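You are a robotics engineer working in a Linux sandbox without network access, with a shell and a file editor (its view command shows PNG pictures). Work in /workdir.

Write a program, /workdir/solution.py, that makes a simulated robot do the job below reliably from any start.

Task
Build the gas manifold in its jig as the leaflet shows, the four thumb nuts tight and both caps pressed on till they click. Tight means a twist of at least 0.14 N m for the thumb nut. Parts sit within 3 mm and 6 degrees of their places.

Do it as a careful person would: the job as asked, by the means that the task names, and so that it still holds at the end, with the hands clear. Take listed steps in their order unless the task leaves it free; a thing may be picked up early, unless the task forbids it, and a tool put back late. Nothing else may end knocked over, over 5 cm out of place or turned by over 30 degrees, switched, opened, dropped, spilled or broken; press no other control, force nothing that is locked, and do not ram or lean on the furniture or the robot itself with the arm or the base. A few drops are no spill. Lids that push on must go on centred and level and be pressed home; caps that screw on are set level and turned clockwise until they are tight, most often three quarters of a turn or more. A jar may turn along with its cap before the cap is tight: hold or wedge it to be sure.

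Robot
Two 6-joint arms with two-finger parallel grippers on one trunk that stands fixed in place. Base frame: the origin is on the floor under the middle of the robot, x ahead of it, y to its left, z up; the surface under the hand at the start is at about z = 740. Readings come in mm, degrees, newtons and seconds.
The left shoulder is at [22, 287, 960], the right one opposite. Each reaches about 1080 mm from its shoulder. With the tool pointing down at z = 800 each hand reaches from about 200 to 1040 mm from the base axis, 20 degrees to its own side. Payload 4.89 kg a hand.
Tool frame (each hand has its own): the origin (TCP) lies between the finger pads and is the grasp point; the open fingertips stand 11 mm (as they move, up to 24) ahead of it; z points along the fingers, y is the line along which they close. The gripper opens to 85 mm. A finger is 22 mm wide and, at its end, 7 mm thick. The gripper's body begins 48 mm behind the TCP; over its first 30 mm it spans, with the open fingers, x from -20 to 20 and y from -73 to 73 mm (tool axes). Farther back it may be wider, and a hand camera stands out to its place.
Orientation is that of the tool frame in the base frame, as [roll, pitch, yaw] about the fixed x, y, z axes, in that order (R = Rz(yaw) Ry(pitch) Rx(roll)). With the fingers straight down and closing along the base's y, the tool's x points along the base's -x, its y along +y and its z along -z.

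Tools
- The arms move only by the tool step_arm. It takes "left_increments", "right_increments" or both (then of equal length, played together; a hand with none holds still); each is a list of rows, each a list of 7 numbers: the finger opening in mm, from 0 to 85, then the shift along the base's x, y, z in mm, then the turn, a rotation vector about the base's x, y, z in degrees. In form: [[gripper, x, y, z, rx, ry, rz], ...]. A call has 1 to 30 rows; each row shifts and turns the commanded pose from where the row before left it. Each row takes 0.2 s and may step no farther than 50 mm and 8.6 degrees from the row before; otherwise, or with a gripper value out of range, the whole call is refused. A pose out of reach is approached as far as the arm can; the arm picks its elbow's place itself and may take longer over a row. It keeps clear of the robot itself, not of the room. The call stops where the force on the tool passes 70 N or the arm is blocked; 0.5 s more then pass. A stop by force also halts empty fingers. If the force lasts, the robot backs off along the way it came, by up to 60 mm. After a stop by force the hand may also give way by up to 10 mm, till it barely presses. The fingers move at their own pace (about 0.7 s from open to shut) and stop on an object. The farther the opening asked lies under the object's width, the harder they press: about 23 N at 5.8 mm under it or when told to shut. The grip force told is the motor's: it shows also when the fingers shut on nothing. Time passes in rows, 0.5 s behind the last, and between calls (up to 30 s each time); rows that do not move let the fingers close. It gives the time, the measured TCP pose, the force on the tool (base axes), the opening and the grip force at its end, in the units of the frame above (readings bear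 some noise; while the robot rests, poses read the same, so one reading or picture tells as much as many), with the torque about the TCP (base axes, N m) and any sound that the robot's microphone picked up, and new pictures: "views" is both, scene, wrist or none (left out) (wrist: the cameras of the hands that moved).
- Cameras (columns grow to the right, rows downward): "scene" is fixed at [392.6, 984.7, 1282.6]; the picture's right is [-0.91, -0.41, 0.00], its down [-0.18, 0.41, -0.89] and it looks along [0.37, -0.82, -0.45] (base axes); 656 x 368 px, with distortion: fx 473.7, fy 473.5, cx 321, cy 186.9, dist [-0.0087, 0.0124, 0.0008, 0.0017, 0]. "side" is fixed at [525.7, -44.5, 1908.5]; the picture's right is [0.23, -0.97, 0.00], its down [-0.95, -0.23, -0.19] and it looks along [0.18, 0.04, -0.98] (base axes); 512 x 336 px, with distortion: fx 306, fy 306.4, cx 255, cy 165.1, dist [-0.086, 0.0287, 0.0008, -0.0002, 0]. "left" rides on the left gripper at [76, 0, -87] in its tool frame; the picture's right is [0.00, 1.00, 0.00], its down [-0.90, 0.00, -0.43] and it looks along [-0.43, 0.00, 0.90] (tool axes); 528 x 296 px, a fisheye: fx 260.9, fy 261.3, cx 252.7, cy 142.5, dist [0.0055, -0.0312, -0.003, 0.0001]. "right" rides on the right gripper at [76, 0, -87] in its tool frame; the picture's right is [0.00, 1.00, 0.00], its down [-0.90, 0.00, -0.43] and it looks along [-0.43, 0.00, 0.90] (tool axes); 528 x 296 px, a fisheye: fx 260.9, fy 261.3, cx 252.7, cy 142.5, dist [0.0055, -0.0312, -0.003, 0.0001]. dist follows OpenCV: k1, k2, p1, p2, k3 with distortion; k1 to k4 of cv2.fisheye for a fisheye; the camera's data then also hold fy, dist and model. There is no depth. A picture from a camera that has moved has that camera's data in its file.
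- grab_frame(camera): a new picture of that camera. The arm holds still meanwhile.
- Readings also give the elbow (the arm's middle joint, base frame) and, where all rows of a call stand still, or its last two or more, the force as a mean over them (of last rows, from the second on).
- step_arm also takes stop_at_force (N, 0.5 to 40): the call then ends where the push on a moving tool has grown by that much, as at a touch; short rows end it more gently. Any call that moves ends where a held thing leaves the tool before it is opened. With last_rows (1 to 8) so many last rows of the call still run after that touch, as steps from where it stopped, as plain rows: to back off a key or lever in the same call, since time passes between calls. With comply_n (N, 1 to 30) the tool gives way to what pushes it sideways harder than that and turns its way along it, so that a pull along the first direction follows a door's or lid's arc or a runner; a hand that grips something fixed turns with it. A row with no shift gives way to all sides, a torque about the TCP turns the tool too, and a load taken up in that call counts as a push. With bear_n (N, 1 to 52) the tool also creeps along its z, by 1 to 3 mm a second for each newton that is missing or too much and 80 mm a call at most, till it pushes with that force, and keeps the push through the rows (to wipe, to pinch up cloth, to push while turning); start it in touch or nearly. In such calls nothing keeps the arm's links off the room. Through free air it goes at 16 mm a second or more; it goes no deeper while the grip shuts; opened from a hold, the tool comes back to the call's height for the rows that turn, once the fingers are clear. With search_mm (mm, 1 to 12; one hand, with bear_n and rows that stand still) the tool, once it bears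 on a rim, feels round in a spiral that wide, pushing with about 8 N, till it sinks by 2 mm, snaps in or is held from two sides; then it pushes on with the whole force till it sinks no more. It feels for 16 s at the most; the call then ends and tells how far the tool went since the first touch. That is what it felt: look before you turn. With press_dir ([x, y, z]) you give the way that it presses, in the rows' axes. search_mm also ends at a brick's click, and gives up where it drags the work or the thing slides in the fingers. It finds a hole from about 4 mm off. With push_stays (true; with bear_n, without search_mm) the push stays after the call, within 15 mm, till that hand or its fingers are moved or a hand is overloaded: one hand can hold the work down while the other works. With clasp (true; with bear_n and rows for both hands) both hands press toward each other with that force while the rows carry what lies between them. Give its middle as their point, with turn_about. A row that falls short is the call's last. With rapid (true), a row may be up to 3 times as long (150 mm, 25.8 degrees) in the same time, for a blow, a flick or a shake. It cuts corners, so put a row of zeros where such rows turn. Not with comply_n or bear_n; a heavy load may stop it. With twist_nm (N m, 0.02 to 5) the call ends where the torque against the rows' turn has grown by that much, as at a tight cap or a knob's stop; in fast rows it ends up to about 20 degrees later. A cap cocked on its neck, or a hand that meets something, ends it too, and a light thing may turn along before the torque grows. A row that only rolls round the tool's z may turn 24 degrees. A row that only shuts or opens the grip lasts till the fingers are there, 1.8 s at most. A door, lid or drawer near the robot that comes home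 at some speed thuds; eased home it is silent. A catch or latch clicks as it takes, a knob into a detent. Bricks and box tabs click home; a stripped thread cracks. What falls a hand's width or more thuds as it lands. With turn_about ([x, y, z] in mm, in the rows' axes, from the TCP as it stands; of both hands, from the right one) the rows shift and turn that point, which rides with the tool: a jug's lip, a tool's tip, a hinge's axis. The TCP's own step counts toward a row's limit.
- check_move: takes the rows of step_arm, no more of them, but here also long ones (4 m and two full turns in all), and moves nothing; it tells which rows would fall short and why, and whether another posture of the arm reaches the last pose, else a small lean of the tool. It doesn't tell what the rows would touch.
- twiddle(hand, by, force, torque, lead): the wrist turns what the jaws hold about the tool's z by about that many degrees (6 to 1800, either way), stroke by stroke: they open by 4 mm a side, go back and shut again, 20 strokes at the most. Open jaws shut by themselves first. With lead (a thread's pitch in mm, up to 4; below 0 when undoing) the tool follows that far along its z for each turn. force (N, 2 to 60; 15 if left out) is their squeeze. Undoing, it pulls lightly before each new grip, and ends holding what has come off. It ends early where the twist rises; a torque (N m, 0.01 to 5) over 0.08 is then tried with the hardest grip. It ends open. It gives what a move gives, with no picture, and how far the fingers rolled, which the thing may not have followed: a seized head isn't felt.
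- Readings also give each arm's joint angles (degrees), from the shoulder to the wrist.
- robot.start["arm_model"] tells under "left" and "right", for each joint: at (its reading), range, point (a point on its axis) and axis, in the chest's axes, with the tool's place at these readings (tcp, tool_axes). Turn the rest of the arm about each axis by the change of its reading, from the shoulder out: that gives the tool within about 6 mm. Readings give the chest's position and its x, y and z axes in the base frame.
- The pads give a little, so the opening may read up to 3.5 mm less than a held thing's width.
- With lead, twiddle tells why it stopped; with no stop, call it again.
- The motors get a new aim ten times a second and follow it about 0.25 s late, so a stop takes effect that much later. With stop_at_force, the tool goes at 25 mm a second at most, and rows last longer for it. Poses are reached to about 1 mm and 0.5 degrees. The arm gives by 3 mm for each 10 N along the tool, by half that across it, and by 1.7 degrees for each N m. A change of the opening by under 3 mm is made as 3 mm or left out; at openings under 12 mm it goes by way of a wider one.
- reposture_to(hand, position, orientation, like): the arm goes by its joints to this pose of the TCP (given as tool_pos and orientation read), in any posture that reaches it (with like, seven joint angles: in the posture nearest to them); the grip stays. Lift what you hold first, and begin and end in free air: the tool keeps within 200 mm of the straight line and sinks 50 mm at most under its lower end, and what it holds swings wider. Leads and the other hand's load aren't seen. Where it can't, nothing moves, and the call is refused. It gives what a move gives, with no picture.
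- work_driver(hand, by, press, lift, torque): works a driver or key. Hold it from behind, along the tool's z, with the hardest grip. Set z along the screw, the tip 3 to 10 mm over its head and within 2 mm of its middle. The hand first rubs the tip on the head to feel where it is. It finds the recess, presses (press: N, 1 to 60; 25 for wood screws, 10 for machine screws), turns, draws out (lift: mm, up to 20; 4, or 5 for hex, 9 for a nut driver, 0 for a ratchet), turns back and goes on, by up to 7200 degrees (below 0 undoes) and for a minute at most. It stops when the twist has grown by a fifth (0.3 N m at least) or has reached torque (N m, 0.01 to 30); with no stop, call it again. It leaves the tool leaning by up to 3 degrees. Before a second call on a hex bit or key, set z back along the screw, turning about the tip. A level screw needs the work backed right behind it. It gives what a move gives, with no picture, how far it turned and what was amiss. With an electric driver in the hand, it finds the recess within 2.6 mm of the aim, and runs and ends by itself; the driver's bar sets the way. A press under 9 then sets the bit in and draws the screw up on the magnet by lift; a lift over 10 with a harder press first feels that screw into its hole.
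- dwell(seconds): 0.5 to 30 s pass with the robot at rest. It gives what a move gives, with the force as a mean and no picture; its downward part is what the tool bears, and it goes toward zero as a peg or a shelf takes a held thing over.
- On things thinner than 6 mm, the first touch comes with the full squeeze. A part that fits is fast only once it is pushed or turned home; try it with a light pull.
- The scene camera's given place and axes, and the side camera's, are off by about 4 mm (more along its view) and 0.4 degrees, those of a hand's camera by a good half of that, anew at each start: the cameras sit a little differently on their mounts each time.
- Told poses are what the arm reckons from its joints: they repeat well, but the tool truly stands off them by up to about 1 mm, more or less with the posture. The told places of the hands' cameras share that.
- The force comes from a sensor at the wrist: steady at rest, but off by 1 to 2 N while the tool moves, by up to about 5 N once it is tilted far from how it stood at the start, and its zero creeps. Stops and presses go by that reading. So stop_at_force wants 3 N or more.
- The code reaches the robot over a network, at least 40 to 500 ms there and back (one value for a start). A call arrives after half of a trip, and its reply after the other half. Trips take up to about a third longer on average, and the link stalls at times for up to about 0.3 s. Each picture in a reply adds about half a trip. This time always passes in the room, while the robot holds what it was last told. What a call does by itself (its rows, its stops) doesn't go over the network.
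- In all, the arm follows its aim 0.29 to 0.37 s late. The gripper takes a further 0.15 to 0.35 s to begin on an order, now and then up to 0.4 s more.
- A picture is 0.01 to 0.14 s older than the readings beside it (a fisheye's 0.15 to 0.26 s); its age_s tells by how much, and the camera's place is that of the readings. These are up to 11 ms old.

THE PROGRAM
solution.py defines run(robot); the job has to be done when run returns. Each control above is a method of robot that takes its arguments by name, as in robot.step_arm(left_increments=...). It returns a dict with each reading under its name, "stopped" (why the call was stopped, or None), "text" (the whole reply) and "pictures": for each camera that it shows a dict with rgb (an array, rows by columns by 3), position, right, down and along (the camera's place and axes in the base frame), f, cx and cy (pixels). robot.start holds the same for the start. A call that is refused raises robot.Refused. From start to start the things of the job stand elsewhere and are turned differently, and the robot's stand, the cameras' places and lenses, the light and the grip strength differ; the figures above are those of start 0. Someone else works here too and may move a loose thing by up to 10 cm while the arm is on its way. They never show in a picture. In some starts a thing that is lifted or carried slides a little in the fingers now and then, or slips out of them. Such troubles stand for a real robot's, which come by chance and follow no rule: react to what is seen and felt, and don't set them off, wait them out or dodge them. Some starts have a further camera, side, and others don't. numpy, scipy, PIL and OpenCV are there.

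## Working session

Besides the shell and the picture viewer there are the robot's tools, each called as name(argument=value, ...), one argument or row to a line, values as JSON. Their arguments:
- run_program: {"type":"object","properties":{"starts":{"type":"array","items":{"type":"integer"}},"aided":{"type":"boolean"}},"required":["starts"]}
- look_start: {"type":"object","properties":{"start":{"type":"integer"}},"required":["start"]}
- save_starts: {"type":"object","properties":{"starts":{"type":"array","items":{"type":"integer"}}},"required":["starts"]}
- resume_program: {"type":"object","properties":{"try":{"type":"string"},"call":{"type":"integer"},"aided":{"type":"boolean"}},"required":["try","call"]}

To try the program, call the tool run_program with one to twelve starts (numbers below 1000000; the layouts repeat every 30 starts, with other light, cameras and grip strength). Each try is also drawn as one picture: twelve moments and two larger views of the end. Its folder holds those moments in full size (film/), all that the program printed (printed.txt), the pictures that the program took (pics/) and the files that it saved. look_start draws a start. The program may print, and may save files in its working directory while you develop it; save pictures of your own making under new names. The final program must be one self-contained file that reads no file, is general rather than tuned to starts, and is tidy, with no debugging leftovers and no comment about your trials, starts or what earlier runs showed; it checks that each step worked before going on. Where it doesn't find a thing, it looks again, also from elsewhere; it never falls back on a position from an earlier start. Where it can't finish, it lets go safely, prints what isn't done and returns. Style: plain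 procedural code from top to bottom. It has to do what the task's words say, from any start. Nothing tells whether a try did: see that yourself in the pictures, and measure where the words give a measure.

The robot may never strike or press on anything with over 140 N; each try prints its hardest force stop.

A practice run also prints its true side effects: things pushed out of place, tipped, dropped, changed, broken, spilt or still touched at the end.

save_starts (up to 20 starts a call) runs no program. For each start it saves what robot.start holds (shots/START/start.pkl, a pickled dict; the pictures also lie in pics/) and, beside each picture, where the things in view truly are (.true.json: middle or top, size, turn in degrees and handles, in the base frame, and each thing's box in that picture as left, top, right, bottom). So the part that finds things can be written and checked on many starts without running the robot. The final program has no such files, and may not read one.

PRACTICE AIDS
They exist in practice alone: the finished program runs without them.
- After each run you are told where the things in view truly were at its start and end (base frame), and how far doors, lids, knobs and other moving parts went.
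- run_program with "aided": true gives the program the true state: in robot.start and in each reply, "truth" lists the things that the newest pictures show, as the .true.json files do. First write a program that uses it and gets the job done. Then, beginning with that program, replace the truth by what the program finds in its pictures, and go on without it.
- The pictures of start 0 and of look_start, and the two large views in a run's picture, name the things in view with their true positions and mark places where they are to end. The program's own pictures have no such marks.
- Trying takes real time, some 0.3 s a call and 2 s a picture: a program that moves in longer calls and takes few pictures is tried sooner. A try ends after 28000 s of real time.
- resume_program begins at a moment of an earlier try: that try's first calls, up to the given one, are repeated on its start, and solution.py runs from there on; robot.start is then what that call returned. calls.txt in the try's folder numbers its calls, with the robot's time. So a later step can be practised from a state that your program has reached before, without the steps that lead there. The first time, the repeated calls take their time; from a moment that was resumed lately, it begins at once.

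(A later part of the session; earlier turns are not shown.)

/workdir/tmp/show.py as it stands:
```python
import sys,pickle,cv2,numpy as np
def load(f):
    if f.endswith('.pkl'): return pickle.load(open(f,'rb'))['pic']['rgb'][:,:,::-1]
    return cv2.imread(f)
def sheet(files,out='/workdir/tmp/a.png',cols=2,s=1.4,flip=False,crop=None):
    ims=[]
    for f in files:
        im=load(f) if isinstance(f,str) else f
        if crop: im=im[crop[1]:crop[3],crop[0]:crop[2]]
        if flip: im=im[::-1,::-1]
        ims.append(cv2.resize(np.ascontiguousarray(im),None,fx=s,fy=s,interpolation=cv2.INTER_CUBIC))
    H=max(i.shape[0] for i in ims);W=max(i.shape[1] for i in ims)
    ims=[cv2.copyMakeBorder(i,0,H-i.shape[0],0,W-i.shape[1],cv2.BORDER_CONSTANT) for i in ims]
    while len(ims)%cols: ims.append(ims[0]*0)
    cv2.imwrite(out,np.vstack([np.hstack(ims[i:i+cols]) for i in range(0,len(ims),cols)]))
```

```bash
cd /workdir; cat src/f_job.py; cat src/z_dev.py src/y_drop.py src/y_notight.py
```

```text
# ---------------------------------------------------------------- keeping track of the parts

def loose(kind=None):
    return [thing for thing in world["things"] if thing["seat"] is None and kind in (None, thing["kind"])
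            and not any(thing is arm["load"] for arm in world["arms"])]


def others(thing):
    return [other for other in world["things"] if other is not thing]


def forget(thing):
    world["things"], world["lost"] = others(thing), thing
    if thing["seat"]:
        thing["seat"]["thing"] = None


def on_jig(thing):
    middle = apply(inverse(world["jig"]) @ thing["pose"], PARTS[thing["kind"]]["body"]["middle"])
    return abs(middle[0]) < 65 and -222 < middle[1] < 197


def just_seen(thing):
    return thing["found_with"] is world["last_view"]


def look(arm):
    view = make_view(arm, world["robot"].grab_frame(camera=arm["name"])["pictures"][arm["name"]])
    if "tray" in world:
        mark_parts(view)
    world["last_view"] = view
    return view


def views_from(arm, tools):
    use(arm)["grip"] = 85
    views = []
    for tool in tools:
        travel(arm, tool)
        views.append(look(arm))
    return views


def survey(attempt):
    """Pictures of the whole table; each further attempt takes them from other places."""
    views, shift = [], 45 * np.array([np.sin(2.2 * attempt), np.sin(1.3 * attempt), -(attempt % 2)])
    for arm, ys in zip(world["arms"], ((140, 350, 560), (-70, -250, -430))):
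        places = [(690, y, 980) for y in ys] + [(850, y, 980) for y in ys[::-1]]
        views += views_from(arm, [hand_at(place + shift, 20 * np.sin(3 * attempt)) for place in places])
    return views


def update(views):
    """Forgets the loose parts that these views should show but don't, and adds what is new."""
    for thing in loose():
        mask_things(views, others(thing), PARTS[thing["kind"]]["paint"])
        near = [view for view in best_views(views, thing["pose"][:3, 3]) if pixel_size(view, thing["pose"][:3, 3]) < 2]
        score, shown = overlap(thing["kind"], thing["pose"], near) if near else (1, 0)
        if shown > 0.6 and score < 0.4:
            forget(thing)
    find_things(views)


def look_round(point):
    """Three pictures from different sides of a point."""
    arm = world["arms"][int(point[1] < 0)]
    heading = np.degrees(np.arctan2(*posture(arm, hand_at(point))[3][1::-1]))
    tools = [hand_at((*point[:2], TABLE + 150), heading + yaw) for yaw in (-100, 0, 100)]
    tools.sort(key=lambda tool: abs(posture(arm, tool)[1] - np.sign(posture(arm, arm["tool"])[1] + 0.1) * 180))
    update(views_from(arm, tools))
    for thing in filter(just_seen, loose()):
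        thing["checked"] = True


def search(seat):
    """Looks for a part that is missing or can't be had: where it was, at doubtful parts, all over the table."""
    kind = seat["kind"]
    doubtful = [thing for thing in loose() if not thing.get("checked") and (thing["kind"] == kind or (
        PARTS[thing["kind"]]["paint"] == PARTS[kind]["paint"] and (thing["score"] < 0.72 or surplus(thing["kind"]) > 0)))]
    if doubtful and not world["lost"] and seat["searches"] != 1:
        forget(min(doubtful, key=lambda thing: thing["score"]))
    if world["lost"] and kind != "pipe":
        look_round(world["lost"]["pose"][:3, 3])
    elif seat["searches"] % 3 == 2 and kind != "pipe":
        for y in (-150, 0, 150):
            look_round(apply(world["jig"], y * Y))
    else:
        world["surveys"] += 1
        views = survey(world["surveys"])
        for thing in loose():
            forget(thing)
        find_things(views)
    world["lost"] = None
    seat["searches"] += 1


def get_bearings():
    """Finds the jig, calibrates both cameras on it, and finds all else on the table."""
    views = []
    for attempt in range(3):
        views += survey(attempt)
        if find_jig(views):
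            break
    else:
        raise RuntimeError("the jig wasn't found")
    for arm in world["arms"][::-1]:
        place = apply(world["jig"], (-30, 130 * arm["side"] - 20, 140))
        views += views_from(arm, [hand_at(place, yaw * arm["side"], pitch)
                                  for yaw, pitch in ((90, -30), (0, 30), (-110, 0), (0, 0), (110, 0))])
    calibrate(views)
    for attempt in range(3, 6):
        if map_table(views):
            break
        views += survey(attempt)
    else:
        raise RuntimeError("the tray or the leaflet wasn't found")
    for view in views:
        mark_parts(view)
    find_things(views)
    world["last_view"] = None


def jig_in(view):
    """The jig's pose as this one view has it, which takes out the arm's error in this posture."""
    mask_things([view], world["things"])
    return fit(JIG, world["jig"], [view], (1.5, 1.5, 0.4, 0, 0, 0.1), (3, 2, 1.2, 0.8))


# ---------------------------------------------------------------- handling the parts

def inspect(plan):
    """Looks at the plan's thing from over it and from aside, and works out anew what it is and how it lies."""
    arm, thing = use(plan["arm"]), plan["thing"]
    aside = plan["pick"][:3, 1] * (1, 1, 0)
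    aside *= -np.sign(aside @ posture(arm, plan["pick"])[3] + 1e-6)
    along = thing["pose"][:3, 1] * (1, 1, 0)
    shifts = [130 * along, -130 * along] if thing["kind"] == "pipe" else [0 * along]
    arm["grip"], views = WIDE_OPEN, []
    for shift in [85 * UP + 55 * aside + shift for shift in shifts] + [38 * UP]:
        travel(arm, shifted(plan["pick"], shift))
        views.append(look(arm))
    forget(thing)
    if thing["kind"] == "pipe":
        mask_things(views, world["things"])
        thing = fit_pipe([thing["pose"], thing["pose"] @ yawed(180)], views, views, (8, 5, 3, 1.5))
        world["things"] += [thing] if thing["score"] > 0.52 else []
    update(views)


def grasp(plan):
    """Takes the thing, and notes how it sits in the hand once the pads have centred it."""
    arm, thing, grip = plan["arm"], plan["thing"], plan["grip"]
    set_grip(arm, grip["width"] + GAP)
    left = descend(arm, plan["pick"], 10.0, 0.0, 6.0)
    if left < 3:
        set_grip(arm, 0)
    if left >= 3 or not (grip["width"] - 4 if grip["firm"] else 2) < arm["opening"] < grip["width"] + 2.5:
        world["missed"].append(plan["pick"])
        set_grip(arm, grip["width"] + GAP)
        raise RuntimeError(f"the fingers didn't get hold of the {thing['kind']}")
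    hold = inverse(arm["tool"]) @ plan["start"]
    centre = apply(hold, grip["centre"])
    hold = turned_about(hold, swing(hold[:3, :3] @ grip["tool"][:3, 1], Y), centre)
    arm.update(load=thing, hold=shifted(hold, -centre * Y), width=min(grip["width"], arm["opening"] + 4))


def let_go(arm):
    """Opens the fingers a little, and draws them up off the part."""
    thing, arm["load"] = arm["load"], None
    set_grip(arm, arm["width"] + GAP)
    lift(arm, 30 * unit(UP - arm["tool"][:3, 1] * arm["tool"][2, 1]))
    return thing


def lay_down(arm):
    """Lowers the load onto whatever is under it."""
    feel(arm, (TABLE - arm["tool"][2, 3]) * UP)
    forget(let_go(arm))


def put_down(plan):
    arm = plan["arm"]
    goal = plan["goal"] @ plan["turn"] @ inverse(arm["hold"])
    travel(arm, goal)
    descend(arm, goal, 6.0, 6.0)
    let_go(arm)["pose"] = plan["lying"]


def set_aside(arm, seat):
    """Puts the load down on the table, to take it afresh."""
    thing = arm["load"]
    its = PARTS[thing["kind"]]
    costs = np.full((len(its["turns"]), len(its["grips"])), np.inf)
    costs[0, np.abs(its["tools"] - inverse(arm["hold"])).sum((1, 2)).argmin()] = 0
    plan = plan_relay(thing, seat, its, [(arm, costs)], obstacles(thing))
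    if plan:
        put_down(plan)
    else:
        lay_down(arm)


def insert(plan, seat):
    """Feels the load into its seat and lets go of it there. The fingers may land before the part does."""
    arm, its = plan["arm"], PARTS[seat["kind"]]
    tool = plan["turn"] @ inverse(arm["hold"])
    landing = max(intrusion(obstacles(arm["load"])[0], (plan["goal"] @ tool)[None],
                            gripper(round(arm["width"]))["tips"])[0], 0)
    world["clicked"] = False
    for width in (3, 5):
        travel(arm, shifted(plan["goal"] @ tool, (its["entry"] + 8) * UP))
        goal = seat_pose(seat, jig_in(look(arm))) @ tool
        left = descend(arm, goal, its["entry"] + 3, 2.0)
        if left > landing + 2.5:
            press(arm, its["push"], search_mm=width)
            left = arm["tool"][2, 3] - goal[2, 3]
        if world["clicked"] and "cap" in seat["kind"] or -5 < left < max(landing, its["drop"]) + 2.5:
            break
        move(arm, shifted(arm["tool"], (its["entry"] + 8 - left) * UP))
    else:
        raise RuntimeError(f"the {seat['kind']} didn't go into its seat")
    if "cap" in seat["kind"] and not world["clicked"]:
        press(arm, its["push"])
    seat["thing"] = let_go(arm)
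    seat["thing"].update(seat=seat, pose=seat_pose(seat, world["jig"]))


def shows_seated(arm, seat):
    """Whether a picture shows the seat's part in its place."""
    arm["grip"] = WIDE_OPEN
    travel(arm, shifted(arm["tool"], 15 * UP))
    view = look(arm)
    jig = jig_in(view)
    mask_things([view], others(seat["thing"]), PARTS[seat["kind"]]["paint"])
    (both, either, _), shift = cover(seat["kind"], seat_pose(seat, jig), view, 6)
    return both / (either + 0.05) > 0.55 and np.linalg.norm(shift) < 3


def height_error(seat, point, push=0):
    """Touches a point of the seat's part with the shut fingers, after a push on it. Gives how high it stands."""
    arm, goal = plan_tool(PROBE, seat_pose(seat, world["jig"]) @ pose(point), drop=1.5)
    arm["grip"] = 0
    travel(arm, shifted(goal, 14 * UP))
    goal = shifted(goal, (jig_in(look(arm)) - world["jig"])[:3, 3])
    left = descend(arm, goal, 6.0, 4.0, 6.0)
    if push and left > -3:
        press(arm, push)
        left = descend(arm, goal, 6.0, 4.0, 6.0)
    move(arm, shifted(arm["tool"], 12 * UP))
    return left


def holds_fast(stopped):
    """Whether a twiddle ended at the torque, or with the fingers slipping at a twist that is enough."""
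    slip = re.search(r"at about (\d+\.\d+) N m", stopped or "")
    return float(slip[1]) >= 0.16 if slip else "torque" in (stopped or "")


def screw(seat, turned, by):
    """Turns a nut on from so many degrees by more. Gives how far it is on, and whether it twice held fast."""
    def following(tool):
        return shifted(tool, -np.clip(turned / 360 * THREAD_LEAD, 0, THREAD_LENGTH - 1) * UP)

    arm, goal = plan_tool(TWIST, seat_pose(seat, world["jig"]), seat["thing"])
    arm["grip"] = opening = 22 + GAP + 2
    travel(arm, shifted(goal, 20 * UP))
    goal = shifted(goal, (jig_in(look(arm)) - world["jig"])[:3, 3])
    there = descend(arm, following(goal), 14.0, 0.0, 6.0) < 3
    set_grip(arm, 0 if there else opening)
    if abs(arm["opening"] - 22) > 4:
        set_grip(arm, opening)
        raise RuntimeError("the nut isn't on its stud")
    arm["grip"], end, stops = opening, turned + by, 0
    while stops < 2 and (end - turned) * by > 0:
        reply = read(world["robot"].twiddle(hand=arm["name"], by=math.copysign(720, by),
                                            lead=math.copysign(THREAD_LEAD, by), torque=TIGHT if by > 0 else 2 * TIGHT))
        turned += math.copysign(max(abs(reply["fingers rolled"]), 1), by)
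        stops = stops + 1 if holds_fast(reply["stopped"]) else 0
        if by < 0 and arm["opening"] < 24:
            break
        settle(arm, following(goal))
    set_grip(arm, opening)
    lift(arm, 25 * UP)
    return turned, stops == 2


def tighten(seat):
    """Screws a nut down till it is tight. One that binds early or never does is undone and started again."""
    thread = 360 * THREAD_LENGTH / THREAD_LEAD
    for _ in range(2):
        turned, fast = screw(seat, 0, thread + 1080)
        if fast and height_error(seat, 35 * UP) < -THREAD_LENGTH / 2 + 1.5 * (turned > 0.85 * thread):
            return True
        screw(seat, turned, -turned - 360)
    return False


def finish(arm, seat):
    """Does what is left to do once a part is in its seat, and tells whether all is well."""
    kind = seat["kind"]
    if kind in ("valve", "seal"):
        return shows_seated(arm, seat)
    if kind == "pipe":
        return all(abs(height_error(seat, (0, y, TUBE + 8.2))) < 2.5 for y in (75, -75))
    if kind == "nut":
        return tighten(seat)
    top = PARTS[kind]["body"]["skin"][:, 2].max() * UP
    if kind == "saddle":
        return abs(height_error(seat, top)) < 2.5 or abs(height_error(seat, top, 15)) < 2.5
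    return abs(height_error(seat, top, 0 if world["clicked"] else 40)) < (2.8 if world["clicked"] else 1.2)


def advance(seat):
    """Makes one move towards filling the seat. A part that has gone missing is looked for first."""
    missing = surplus(seat["kind"]) < 0
    plan = None if missing and seat["searches"] < 2 else plan_for(seat)
    if not plan:
        return search(seat)
    if not missing:
        world["lost"], seat["searches"] = None, 0
    arm, thing = plan["arm"], plan["thing"]
    near = distance(plan["pick"][:2, 3], arm["tool"][:2, 3]) < 25 and \
        np.linalg.norm(turn_vector(plan["pick"][:3, :3] @ arm["tool"][:3, :3].T)) < 25
    if not (just_seen(thing) and world["last_view"]["arm"] is arm and (near or seat["looks"] > 2)):
        seat["looks"] += 1
        return inspect(plan)
    if not near:
        travel(arm, shifted(plan["pick"], 38 * UP))
    world["last_view"], seat["looks"] = None, 0
    grasp(plan)
    if "lying" in plan:
        return put_down(plan)
    insert(plan, seat)
    if not finish(arm, seat):
        raise RuntimeError(f"the {seat['kind']} doesn't sit right")
    seat["done"] = True
    print(f"{seat['kind']} at {seat['place'][1]:.0f} mm: done")


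def recover(seat):
    """After a mishap: puts down what the hands hold, lifts them clear, and no longer trusts the seat."""
    for arm in world["arms"]:
        if arm["load"]:
            set_aside(arm, seat)
        if arm["tool"][2, 3] < TABLE + 120:
            lift(arm, 30 * UP)
    if seat["thing"]:
        forget(seat["thing"])


def succeeds(action, *arguments):
    try:
        action(*arguments)
        return True
    except Exception as mishap:
        print(mishap)
        return False


def fill(seat):
    """Works on one seat till it is done, starting afresh after each mishap."""
    for _ in range(40):
        if not succeeds(advance, seat) and not any(succeeds(recover, seat) for _ in range(3)):
            break
        if seat["done"] or seat["searches"] > 8:
            break
    return seat["done"]


def run(robot):
    world.clear()
    world.update(robot=robot, things=[], seats=make_seats(), missed=[], lost=None, last_view=None, surveys=0,
                 clicked=False, chest=np.array(robot.start["chest position"], float),
                 fixed=np.full(MAP_SIZE, TABLE, np.float32),
                 arms=[{"name": name, "side": side, "offset": np.zeros(3), "bias": np.zeros(3), "mount": np.eye(4),
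                        "table": None, "grip": 85, "load": None} for name, side in (("left", 1), ("right", -1))])
    read(robot.start)
    if succeeds(get_bearings):
        for seat in world["seats"]:
            if not fill(seat):
                break
    for arm in world["arms"]:
        if arm["load"]:
            succeeds(lay_down, arm)
        succeeds(park, arm)
    left = [seat["kind"] for seat in world["seats"] if not seat["done"]]
    print("Not done: " + ", ".join(left) if left else "The manifold is built.")


# ---------------------------------------------------------------- DEV ONLY
import pickle, time, traceback
np.set_printoptions(precision=1, suppress=True, linewidth=200)
DEV = {"calls": [], "clock": 0, "truth": [], "pics": 0, "log": None}
NAME={'manifold pipe':'pipe','stud valve':'valve','spigot seal':'seal','pipe saddle':'saddle','thumb nut':'nut','test point cap':'test point cap','inlet dust cap':'inlet cap'}
def log(*a):
    if DEV["log"] is None: DEV["log"] = open(DEV.get("logname", "log.txt"), "w")
    print(f"[{DEV['clock']:.0f} c{len(DEV['calls'])} p{DEV['pics']}]", *a, file=DEV["log"], flush=True)
class Rec:
    def __init__(s, robot):
        s.r = robot; s.start = robot.start; s.Refused = robot.Refused
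        s.f = None if DEV.get("replay") else open("rec.pkl", "wb")
        if s.f: pickle.dump({k: v for k, v in robot.start.items() if k != "pictures"}, s.f)
    def __getattr__(s, name):
        def call(**k):
            r = getattr(s.r, name)(**k)
            DEV["calls"].append(name); DEV["clock"] = r.get("clock", DEV["clock"])
            if name == "grab_frame": DEV["pics"] += 1; DEV["truth"] = r.get("truth") or []
            if s.f:
                q = {a: b for a, b in r.items() if a not in ("text", "pictures", "truth") or (a == "truth" and name == "grab_frame")}
                q["pictures"] = {c: dict(p, rgb=cv2.imencode(".png", p["rgb"])[1]) for c, p in (r.get("pictures") or {}).items()}
                pickle.dump((name, k, q), s.f); s.f.flush()
            if name == "twiddle" or "bear_n" in k or (r.get("stopped") and "changed by as much" not in r["stopped"]) or r.get("heard"):
                log("   ", name, (r.get("stopped") or "")[:75], {a: b for a, b in r.items() if a in ("heard", "fingers rolled") or "went since" in a})
            return r
        return call
def bbc(kind, where):
    s = PARTS[kind]["body"]["skin"]; return apply(where, (s.min(0) + s.max(0)) / 2)
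def vs(thing, where=None):
    where = thing["pose"] if where is None else where
    c = bbc(thing["kind"], where); t = f"{thing['kind']} {c.round()} tilt {angle(where[:3, 2], UP):.0f} s{thing['score']:.2f}"
    T = [u for u in DEV["truth"] if NAME.get(u["name"]) == thing["kind"]]
    if T:
        u = min(T, key=lambda u: distance(u["centre"], c))
        if distance(u["centre"], c) < 35: t += f" true-est {u['centre'] - c} tilt {u['tilt']}"
    return t
def wrap(name, before=None, after=None):
    f = globals()[name]
    def g(*a, **k):
        if before: before(*a, **k)
        r = f(*a, **k)
        if after: after(r, *a, **k)
        return r
    globals()[name] = g
def hand(arm, tool):
    a = attitude(tool); return f"{arm['name'][0]} {a[:3].round()} tilt {angle(tool[:3,2],-UP):.0f} cam {tool[2,0]*-1:.1f} yaw {a[5]:.0f}"
def _plan(p, seat):
    if not p: return log("plan: none for", seat["kind"], [vs(t) for t in loose(seat["kind"])])
    log("plan", "relay" if "lying" in p else "direct", f"{p['cost']:.1f}", vs(p["thing"]), "|", hand(p["arm"], p["pick"]), "->", hand(p["arm"], p["goal"] @ p["turn"] @ p["grip"]["tool"]))
wrap("plan_for", after=_plan)
def _found(r, views):
    for t in world["things"]:
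        if not t.get("logged"):
            t["logged"] = 1
            if len(views) < 20 or t["score"] < 0.7: log("  found", vs(t), f"shown {t['shown']:.2f}")
    if len(views) > 5: log("things", len(world["things"]), sorted(t["kind"] for t in world["things"]) == sorted(s["kind"] for s in world["seats"]))
wrap("find_things", after=_found)
wrap("calibrate", after=lambda r, v: log("jig", world["jig"][:3, 3], [(a["mount"][:3, 3], a["offset"]) for a in world["arms"]]))
wrap("descend", after=lambda r, arm, goal, *a, **k: log(f"  descend left {r:.1f} lateral", (arm["tool"] - goal)[:2, 3]))
wrap("grasp", after=lambda r, p: log(f"  grasp opening {p['arm']['opening']:.1f}"))
wrap("jig_in", after=lambda r, v: DEV.update(jig=(r - world["jig"])[:3, 3]))
def _jig(r, view):
    t = view["arm"]["load"]
    if t: log("  hover jig", DEV["jig"], vs(t))
wrap("jig_in", after=_jig)
def succeeds(action, *arguments):
    try:
        action(*arguments); return True
    except Exception as mishap:
        if isinstance(mishap, SystemError): raise
        if not isinstance(mishap, RuntimeError): log(traceback.format_exc()); print(traceback.format_exc()[-300:])
        print(mishap); return False
wrap("shows_seated", after=lambda r, arm, seat: log("  seated", r, vs(seat["thing"])))
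wrap("search", before=lambda k: log("search", k["kind"], k["searches"], world["lost"] and world["lost"]["pose"][:3, 3]))
_print = print
def print(*a, **k):
    if "file" in k: return _print(*a, **k)
    log("##", *a)
    if not str(a[0]).endswith("done"): _print(f"{DEV['clock']:.0f}", str(a)[:150])
_run = run
def run(robot):
    t = time.time()
    try: _run(Rec(robot))
    except Exception: log(traceback.format_exc()); _print(traceback.format_exc()[-600:])
    _print(f"sim {DEV['clock']:.0f} s, real {time.time() - t:.0f} s, cpu {time.process_time():.0f}, pics {DEV['pics']}")

import random
DROP = {"valve": 0.4, "seal": 0.4, "pipe": 0.7, "saddle": 0.6, "nut": 0.4, "test point cap": 0.9, "inlet cap": 0.9}
_insert0, _step0 = insert, step
def insert(plan, seat):
    if "rng" not in DEV: DEV["rng"] = random.Random(int(world["jig"][1, 3] * 1000))
    if not seat.get("tried"):
        seat["tried"] = True
        DEV["drop"] = DEV["rng"].random() < DROP[seat["kind"]]
    try: _insert0(plan, seat)
    finally: DEV["drop"] = False
def step(arm, shifts, **options):
    if DEV.get("drop") and arm["load"] and len(shifts) > 5 and np.linalg.norm(np.sum(shifts, 0)[:2]) > 30:
        DEV["drop"] = False
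        r = DEV["rng"]; k = r.randint(1, 4) if r.random() < 0.65 else r.randint(1, len(shifts) - 3)
        rows = [[float(0 if i < k else arm["opening"] + 10), *map(float, s)] for i, s in enumerate(shifts[:k + 3])]
        read(world["robot"].step_arm(**{arm["name"] + "_increments": rows}))
        log("DROP", arm["load"]["kind"], apply(inverse(world["jig"]), bbc(arm["load"]["kind"], arm["load"]["pose"])))
        return _step0(arm, np.zeros((1, 6)))
    return _step0(arm, shifts, **options)

_finish0 = finish
def finish(arm, seat):
    if seat["kind"] == "nut":
        log("  nut height", height_error(seat, (0, 0, 35)))
        return True
    return _finish0(arm, seat)
```

```bash
cd /workdir; sed -n 262,335p src/c_vision.py; cat tmp/rp.py tmp/st.py tmp/kt.py tmp/rt.py; nproc
```

```text
def spigot_shown(where, views):
    """From -1 to 1: whether the pictures show golden brass where a valve in this pose shows its spigot."""
    spigot, block = np.mgrid[-1:2, -1:2, 28:36:2].reshape(3, -1).T, np.mgrid[-20:21:5, -6:7:6, 7:20:6].reshape(3, -1).T
    votes = []
    for view in views:
        on_spigot, on_block = (project(view, apply(where, points)) for points in (spigot, block))
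        shown = sample(view["usable"], on_spigot)[:, 0] * ~hidden(
            VALVE_BLOCK, spigot, apply(inverse(where), view["pose"][:3, 3]))
        golden = sample(view["colours"][..., 1], on_spigot)[:, 0] - np.median(sample(view["colours"][..., 1], on_block))
        votes.append(shown * (2 * ramp(golden, 0, 0.15) - 1))
    return np.mean(votes)


# ---------------------------------------------------------------- the table seen from above

MAP_CORNER, MAP_SIZE = np.array([400, -850]), (950, 1700)


def heights_at(heights, points):
    cells = np.clip(np.round(points[..., :2] - MAP_CORNER), 0, np.subtract(MAP_SIZE, 1)).astype(int)
    return heights[cells[..., 0], cells[..., 1]]


def add_heights(heights, body, where):
    """Raises a map of 1 mm cells to the body's top, widened by a little."""
    for planes, skin in zip(body["planes"], np.split(apply(where, body["skin"]), body["skin_cuts"])):
        low = np.clip(np.floor(skin.min(0)[:2] - MAP_CORNER) - 1, 0, MAP_SIZE).astype(int)
        high = np.clip(np.ceil(skin.max(0)[:2] - MAP_CORNER) + 2, 0, MAP_SIZE).astype(int)
        window = np.s_[low[0]:high[0], low[1]:high[1]]
        normals = planes[:, :3] @ where[:3, :3].T
        offsets = planes[:, 3] + normals @ where[:3, 3] + 0.7 * np.hypot(normals[:, 0], normals[:, 1])
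        rise = np.where(np.abs(normals[:, 2]) < 1e-4, 1e-4, normals[:, 2])
        z = (offsets - (np.moveaxis(np.mgrid[window], 0, -1) + MAP_CORNER) @ normals[:, :2].T) / rise
        top, bottom = z[..., rise > 0].min(2), z[..., rise < 0].max(2)
        heights[window] = np.maximum(heights[window], np.where(top >= bottom, np.minimum(top, skin[:, 2].max()), 0))


def fixtures():
    return [(body, world[name]) for name, body in (("jig", JIG), ("leaflet", LEAFLET), ("tray", TRAY)) if name in world]


def obstacles(without=None):
    """Height maps of all that is in the way: as it is, widened by a little, and widened by more."""
    close = world["fixed"].copy()
    for thing in world["things"]:
        if thing is not without:
            add_heights(close, PARTS[thing["kind"]]["body"], thing["pose"])
    return [cv2.dilate(close, np.ones((size, size), np.uint8)) for size in (1, 5, 15)]


def plan_view(views, marks, z):
    """The mean of the views' marks on a 3 mm grid at height z. What is washed out counts for little."""
    cells = np.moveaxis(np.mgrid[:MAP_SIZE[0]:3, :MAP_SIZE[1]:3], 0, -1) + MAP_CORNER
    points = np.dstack([cells, np.full(cells.shape[:2], z)])
    hits = looks = 0
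    for view, marked in zip(views, marks):
        pixels, weights = project(view, points), view["free"] * (1 - 0.8 * view["glare"])
        steep = angle(points - view["pose"][:3, 3], -UP) < 62
        hits = hits + steep * sample(marked * weights, pixels)
        looks = looks + steep * sample(weights, pixels)
    return (hits / np.maximum(looks, 0.2)).astype(np.float32)


def match_plan(plan, body, yaws):
    """Where the body's footprint lies in a plan view, and how well it matches."""
    best = -1, None
    for yaw in yaws:
        footprint = draw(body, apply(yawed(yaw), body["skin"])[:, 1::-1] / 3 + 120, (240, 240))
        rows, columns = np.nonzero(grown(footprint, 6))
        window = np.s_[rows.min():rows.max() + 1, columns.min():columns.max() + 1]
        ring = grown(footprint, 6) & ~footprint
        template = (footprint / footprint.sum() - ring / ring.sum())[window].astype(np.float32)
        scores = cv2.matchTemplate(plan, template, cv2.TM_CCORR)
"""offline helpers on rec.pkl"""
import pickle,sys,os,time
src=''.join(open('/workdir/src/'+f).read() for f in sorted(os.listdir('/workdir/src')) if f[0] in 'abcdef' and f.endswith('.py'))
exec(src)
np.set_printoptions(precision=2,suppress=True,linewidth=200)
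NAME={'manifold pipe':'pipe','stud valve':'valve','spigot seal':'seal','pipe saddle':'saddle','thumb nut':'nut','test point cap':'test point cap','inlet dust cap':'inlet cap'}
def records(run):
    f=open(f'/workdir/runs/{run}/rec.pkl','rb'); out=[pickle.load(f)]
    while True:
        try: out.append(pickle.load(f))
        except Exception: break
    return out
def fresh(start):
    world.clear()
    world.update(robot=None, things=[], seats=make_seats(), missed=[], lost=None, clicked=False, last_view=None, surveys=0,
                 chest=np.array(start["chest position"], float), fixed=np.full(MAP_SIZE, TABLE, np.float32),
                 arms=[{"name": name, "side": side, "offset": np.zeros(3), "bias": np.zeros(3), "mount": np.eye(4), "table": None,
                        "grip": 85, "load": None} for name, side in (("left", 1), ("right", -1))])
    read(start)
def frames(R): return [None]+[i for i in range(1,len(R)) if R[i][0]=='grab_frame']
def getview(R,i):
    name,k,r=R[i]; read(next(q[2] for q in R[i:0:-1] if 'left_orientation' in q[2])); arm=world['arms'][k['camera']=='right']
    p=dict(r['pictures'][arm['name']]); p['rgb']=cv2.imdecode(p['rgb'],1)
    v=make_view(arm,p); v['rgb']=p['rgb']; v['truth']=r.get('truth')
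    if 'tray' in world and 'top' in world: mark_parts(v)
    world['last_view']=v
    return v
def overlay(v,items=(),s=2):
    im=cv2.resize(v['rgb'][:,:,::-1].copy(),None,fx=s,fy=s,interpolation=cv2.INTER_CUBIC)
    for body,where,col in items:
        pts,_=visible_edges(body,apply(inverse(where),v['pose'][:3,3]),False)
        for q in project(v,apply(where,pts)):
            if abs(q).max()<2000: cv2.circle(im,tuple(np.round(((q+.5)*s-.5)*8).astype(int)),5,col,-1,cv2.LINE_AA,3)
    return im
def sheet(ims,cols=2,out='/workdir/tmp/a.png'):
    ims=list(ims)
    H=max(i.shape[0] for i in ims);W=max(i.shape[1] for i in ims)
    ims=[cv2.copyMakeBorder(i,0,H-i.shape[0],0,W-i.shape[1],cv2.BORDER_CONSTANT) for i in ims]
    while len(ims)%cols: ims.append(ims[0]*0)
    cv2.imwrite(out,np.vstack([np.hstack(ims[i:i+cols]) for i in range(0,len(ims),cols)]))
def setup(run):
    R=records(run); fresh(R[0]); F=frames(R)
    V=[getview(R,F[i]) for i in range(1,23)]
    find_jig(V[:12]); calibrate(V); map_table(V)
    return R,F,V
"""survey test on all layouts; GAIN=l,r overexposes"""
import sys,glob,os
exec(open('vt.py').read().split("if __name__")[0])
exec(open('rp.py').read().split('NAME=')[1].split('\n',1)[1].replace('def setup','def setup_r').replace('def sheet','def sheet_r'))
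GAIN=list(map(float,os.environ.get('GAIN','0,0').split(',')))
_mv=make_view
def make_view(arm,p):
    g=GAIN[arm['side']<0]
    if g:
        if 'gain' not in arm: arm['gain']=g/np.median(p['rgb'][30:170,150:380,0])
        p=dict(p,rgb=np.clip(p['rgb']*arm['gain'],0,255).astype(np.uint8))
    return _mv(arm,p)
def world_for(i):
    runs=sorted(glob.glob(f'/workdir/runs/01[45679]_start{i}')+glob.glob(f'/workdir/runs/020_start{i}'))
    if runs:
        R,F,S=setup_r(os.path.basename(runs[-1])); T={}
        for v in S:
            for t in v['truth'] or []:
                if t['name'] in NAME: T[t['name'],tuple(t['centre'])]=t
        T=list(T.values())
    else:
        S,C,T=load(i); find_jig(S); calibrate(S+C); map_table(S+C); S=S+C
    for v in S: mark_parts(v)
    return S,T
if __name__=='__main__':
  for i in map(int,sys.argv[1:]):
    S,T=world_for(i); t2=time.time(); find_things(S); out=[]
    for t in world['things']:
        c=bbc(t['kind'],t['pose']); m=min(T,key=lambda u:distance(u['centre'],c)); e=c-m['centre']; tilt=angle(t['pose'][:3,2],UP)
        good=NAME[m['name']]==t['kind'] and np.linalg.norm(e)<4.5 and abs(tilt-m['tilt'])<5 or (np.linalg.norm(e)>40 and t['score']>.7 and round(tilt) in (0,78) and t['kind']!='pipe'); m['hit']=distance(m['centre'],c)<15 or m.get('hit')
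        out.append(('' if good and t['score']>.7 else f"{t['kind'][:4]}{t['score']:.2f}")+('' if good else f"<{c.round()} tilt {tilt:.0f} true {m['name']} {e.round(1)} {m['tilt']}>"))
    rel=lambda n:((inverse(world['jig'])@world[n])[:2,3].round(),round(turn_vector(world[n][:3,:3])[2]))
    xs,ys=np.nonzero(world['top'])
    print(i,len(out),' '.join(filter(None,out)),sorted(t['kind'] for t in world['things'])==sorted(s['kind'] for s in make_seats()),'missed',[(m['name'],m['centre']) for m in T if not m.get('hit')],'t %.1f'%(time.time()-t2),*rel('tray'),*rel('leaflet'),np.array([xs.min()+400,xs.max()+400,ys.min()-850,ys.max()-850]),flush=True)
    for t in world['things']: t['found_with']={}
    world['last_view']=None
    if not any(GAIN): pickle.dump(world,open(f'w{i}.pkl','wb'))
import sys,os
exec(open('vt.py').read().split("if __name__")[0])
class Fake:
    class Refused(Exception): pass
    def __init__(s): s.p={'left':hand_at((520,520,1000)),'right':hand_at((520,-520,1000))}; s.o={'left':85,'right':85}; s.t=0; s.w=0; s.low=99; s.spare=99; s.roll=0
    def rep(s,**k):
        r={'stopped':None,**k}
        for a in world['arms']:
            n=a['name']; r[n+'_tool_pos']=s.p[n][:3,3]-a['offset']; r[n+'_orientation']=Rotation.from_matrix(s.p[n][:3,:3]).as_euler('xyz',degrees=True); r[n+'_opening']=s.o[n]
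        return r
    def step_arm(s,**k):
        n='left' if 'left_increments' in k else 'right'; rows=np.array(k[n+'_increments']); a=world['arms'][n=='right']
        assert 1<=len(rows)<=30 and np.linalg.norm(rows[:,1:4],axis=1).max()<=50 and np.linalg.norm(rows[:,4:],axis=1).max()<=8.6,rows
        for w in rows:
            q=posture(a,s.p[n])[1]
            s.p[n]=pose(s.p[n][:3,3]+w[1:4],turn(w[4:])@s.p[n][:3,:3]); sp,ro=posture(a,s.p[n])[:2]; s.spare=min(s.spare,sp); s.roll=max(s.roll,abs(ro)); assert abs(ro-q)<30
        s.o[n]=max(rows[-1,0],s.w if rows[-1,0]==0 else 0); s.t+=.2*len(rows)+.75
        if 'bear_n' in k: s.t+=5
        return s.rep()
    def twiddle(s,**k): return s.rep(**{'stopped':'torque','fingers rolled':720})
def hand(arm, tool):
    a = attitude(tool); return f"{arm['name'][0]} t{angle(tool[:3,2],-UP):.0f} y{a[5]:.0f}"
def look(arm):
    F.t+=.5; v={'arm':arm}; world['last_view']=v; return v
def inspect(plan):
    arm=use(plan['arm']); arm['grip']=WIDE_OPEN; N['inspect']+=1
    for h in(85,38): travel(arm,shifted(plan['pick'],h*UP)); v=look(arm)
    plan['thing']['found_with']=v
jig_in=lambda v:world['jig']
shows_seated=lambda a,s:True
_g=grasp
def grasp(p):
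    F.w=p['grip']['width']; _g(p); N['grasp']+=1
    if 'lying' in p or p['cost']>4 or V: print('    ','relay' if 'lying' in p else 'direct',p['thing']['kind'],bbc(p['thing']['kind'],p['start']).round(),f"{p['cost']:.1f}",hand(p['arm'],p['pick']),'->',p['goal'][:3,3].round(),hand(p['arm'],p['goal']@p['turn']@p['grip']['tool']))
_h=height_error
def height_error(seat,*a):
    F.w=0; _h(seat,*a); world['clicked']=True; return -THREAD_LENGTH*(seat['kind']=='nut')
def search(seat): raise KeyError(seat['kind'])
_print=print
def print(*a,**k):
    if not str(a[0]).endswith('done'): _print(*a,**k)
def setup(i):
    f=f'w{i}.pkl'
    if not os.path.exists(f):
        runs=[d for d in glob.glob(f'/workdir/runs/01[456]_start{i}')]
        if runs:
            G={}; exec('import pickle\n'+open('rp.py').read().split('NAME=')[1].split('\n',1)[1].replace('def setup','def setup_r'),globals())
            S=setup_r(os.path.basename(runs[0]))[2]; C=[]
        else:
            S,C,T=load(i); find_jig(S); calibrate(S+C); map_table(S+C)
        for v in S+C: mark_parts(v)
        find_things(S+C)
        for t in world['things']: t['found_with']={}
        world['last_view']=None; pickle.dump(world,open(f,'wb'))
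    world.clear(); world.update(pickle.load(open(f,'rb'))); world.update(seats=make_seats(),missed=[],lost=None,clicked=False,last_view=None,chest=np.array([0,0,960.]))
def play(seats):
    global F,N
    F=world['robot']=Fake(); read(F.rep()); N={'inspect':0,'grasp':0}; t=time.time()
    for seat in seats:
        try:
            for k in range(12):
                advance(seat)
                if seat['done']: break
            else: print('   LOOP',seat['kind'])
        except (KeyError,RuntimeError) as e: print('   FAIL',seat['kind'],seat['place'],repr(e),[bbc(t['kind'],t['pose']).round() for t in loose(seat['kind'])])
    print(f'  {N} sim {F.t:.0f} cpu {time.time()-t:.0f} spare {F.spare:.1f} roll {F.roll:.0f}',flush=True)
V=os.environ.get('V')
if __name__=='__main__':
  for i in map(int,sys.argv[1:]):
    setup(i); print(i,world['jig'][:2,3].round()); play(world['seats'])
"""recovery planner test: rt.py kind zone layouts... ; zone t(able), j(ig), y (tray)"""
import sys,os
exec(open('kt.py').read().split("if __name__=='__main__':")[0].replace("'vt.py').read().split(\"if __name__\")[0]","'vt.py').read().split('if __na'+'me__')[0]"))
kind={'g':'test point cap','i':'inlet cap'}.get(sys.argv[1],sys.argv[1]); zone=sys.argv[2]
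def grasp(p):
    F.w=p['grip']['width']; _g(p); LOG.append(('' if any(g is p['grip'] for g in PARTS[kind]['grips']) else 'r')+(f"R{nearest_rest(kind,p['lying'])[0]['rank']}" if 'lying' in p else 'D')+f"({angle(p['pick'][:3,2],-UP):.0f},{angle((p['goal']@p['turn']@p['grip']['tool'])[:3,2],-UP):.0f})")
stat={}
for i in map(int,sys.argv[3:]):
  rng=np.random.default_rng(i)
  for wi,way in enumerate(PARTS[kind]['rests']):
   for rep in range(int(os.environ.get('N',2))):
    setup(i); seats=world['seats']; own=[s for s in seats if s['kind']==kind]; seat=own[rng.integers(len(own))]
    for s in seats:
        if s is seat: break
        t=loose(s['kind'])[0]; t.update(seat=s,pose=seat_pose(s,world['jig'])); s['thing']=t
    th=loose(kind)[0]; world['things']=[t for t in world['things'] if t is th or t['kind']!=kind or t['seat']]
    maps=obstacles(th); home=th['pose'][:2,3]
    for k in range(3000):
        spot=home+rng.normal(size=2)*50 if zone=='t' else apply(world['jig' if zone=='j' else 'tray'],(rng.uniform(-55,55),rng.uniform(-200,180) if zone=='j' else rng.uniform(-75,75),0))[:2]
        P=shifted(lying_at(kind,way,rng.uniform(0,360),spot),{'t':0,'j':PLATE_TOP,'y':TRAY_TOP}[zone]*UP)
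        pts=apply(P,PARTS[kind]['body']['points'])
        if (heights_at(maps[0],pts)<pts[:,2]+.6).all() and heights_at(world['top'],pts).all(): break
    else: continue
    th['pose']=tidied(kind,P); F=world['robot']=Fake(); read(F.rep()); N={'inspect':0,'grasp':0}; LOG=[]; t0=time.time(); surplus=lambda k:0; res='LOOP'
    try:
        for k in range(14):
            advance(seat)
            if seat['done']: res='ok'; break
    except (KeyError,RuntimeError) as e: res='FAIL '+repr(e)[:30]
    stat.setdefault(wi,[]).append(res=='ok')
    if res!='ok' or V or len(LOG)>3: _print(i,'rest',wi,spot.round(),(spot-world['jig'][:2,3]).round(),'x',P[:2,0].round(1),'z',P[:2,2].round(1),res,' '.join(LOG),'cpu %.0f'%(time.time()-t0),flush=True)
_print(kind,zone,{k:f'{sum(v)}/{len(v)}' for k,v in stat.items()})
2
```

```bash
cd /workdir; cp -r src tmp/src_v021; cd tmp; export OMP_NUM_THREADS=1; (python st.py $(seq 0 14) 35 > st_a.log 2>&1 &) ; (python st.py $(seq 15 29) 58 > st_b.log 2>&1 &); sleep 420; cat st_a.log st_b.log | cut -c1-220
```

```text
Traceback (most recent call last):
  File "/workdir/tmp/st.py", line 27, in <module>
    S,T=world_for(i); t2=time.time(); find_things(S); out=[]
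                                      ~~~~~~~~~~~^^^
  File "<string>", line 966, in find_things
  File "<string>", line 888, in identify
KeyError: 'lost'
15 19 pipe0.69 True missed [] t 17.7 [  35. -337.] 0 [228. -22.] 0 [ 616 1258 -634  635]
16 19 nut0.69 True missed [] t 18.1 [  35. -338.] 0 [252.  39.] 9 [ 616 1264 -532  734]
17 19  True missed [] t 17.5 [  35. -337.] 0 [258. -40.] -9 [ 616 1234 -634  635]
18 19  True missed [] t 16.3 [  35. -338.] 0 [216.  54.] 7 [ 616 1258 -637  635]
19 19  True missed [] t 18.8 [  35. -337.] 0 [251. -49.] 5 [ 616 1228 -532  737]
Traceback (most recent call last):
  File "/workdir/tmp/st.py", line 27, in <module>
    S,T=world_for(i); t2=time.time(); find_things(S); out=[]
                                      ~~~~~~~~~~~^^^
  File "<string>", line 966, in find_things
  File "<string>", line 888, in identify
KeyError: 'lost'
```

```bash
cd /workdir/tmp; grep -n "world" vt.py | head; sed -i 's/    S,T=world_for(i); t2=time.time(); find_things(S)/    S,T=world_for(i); world.setdefault("lost",None); t2=time.time(); find_things(S)/' st.py; export OMP_NUM_THREADS=1; (python st.py $(seq 0 14) > st_a.log 2>&1 &) ; (python st.py $(seq 20 29) 35 58 > st_b.log 2>&1 &); sleep 2; echo started
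```

```text
18:    world.clear(); world['things']=[]; world['last_view']={}; world['seats']=make_seats(); world['arms']=[dict(name=n,mount=np.eye(4),offset=np.zeros(3),bias=np.zeros(3),table=None,load=None,grip=85,side=1 if n=='left' else -1) for n in('left','right')]
21:      for arm in world['arms']:
38:    for t in world['things']:
42:    print('  ',len(out),' '.join(filter(None,out)),sorted(t['kind'] for t in world['things'])==sorted(s['kind'] for s in make_seats()),'missed',[(m['name'],m['centre']) for m in T if not m.get('hit')],'t %.1f %.1f %.1f'%(t1-t0,t2-t1,t3-t2),flush=True)
43:  sheet([paint(v,world['things']) for v in (S[1],S[4],S[7],S[10])]+[cv2.resize(cv2.applyColorMap(np.clip((obstacles()[0]-TABLE)*2+20*world['top'],0,255).astype(np.uint8),cv2.COLORMAP_TURBO)[::-1,::-1],(1056,592)),paint(C[2],world['things'])],'a.png',2,.8)
started
```

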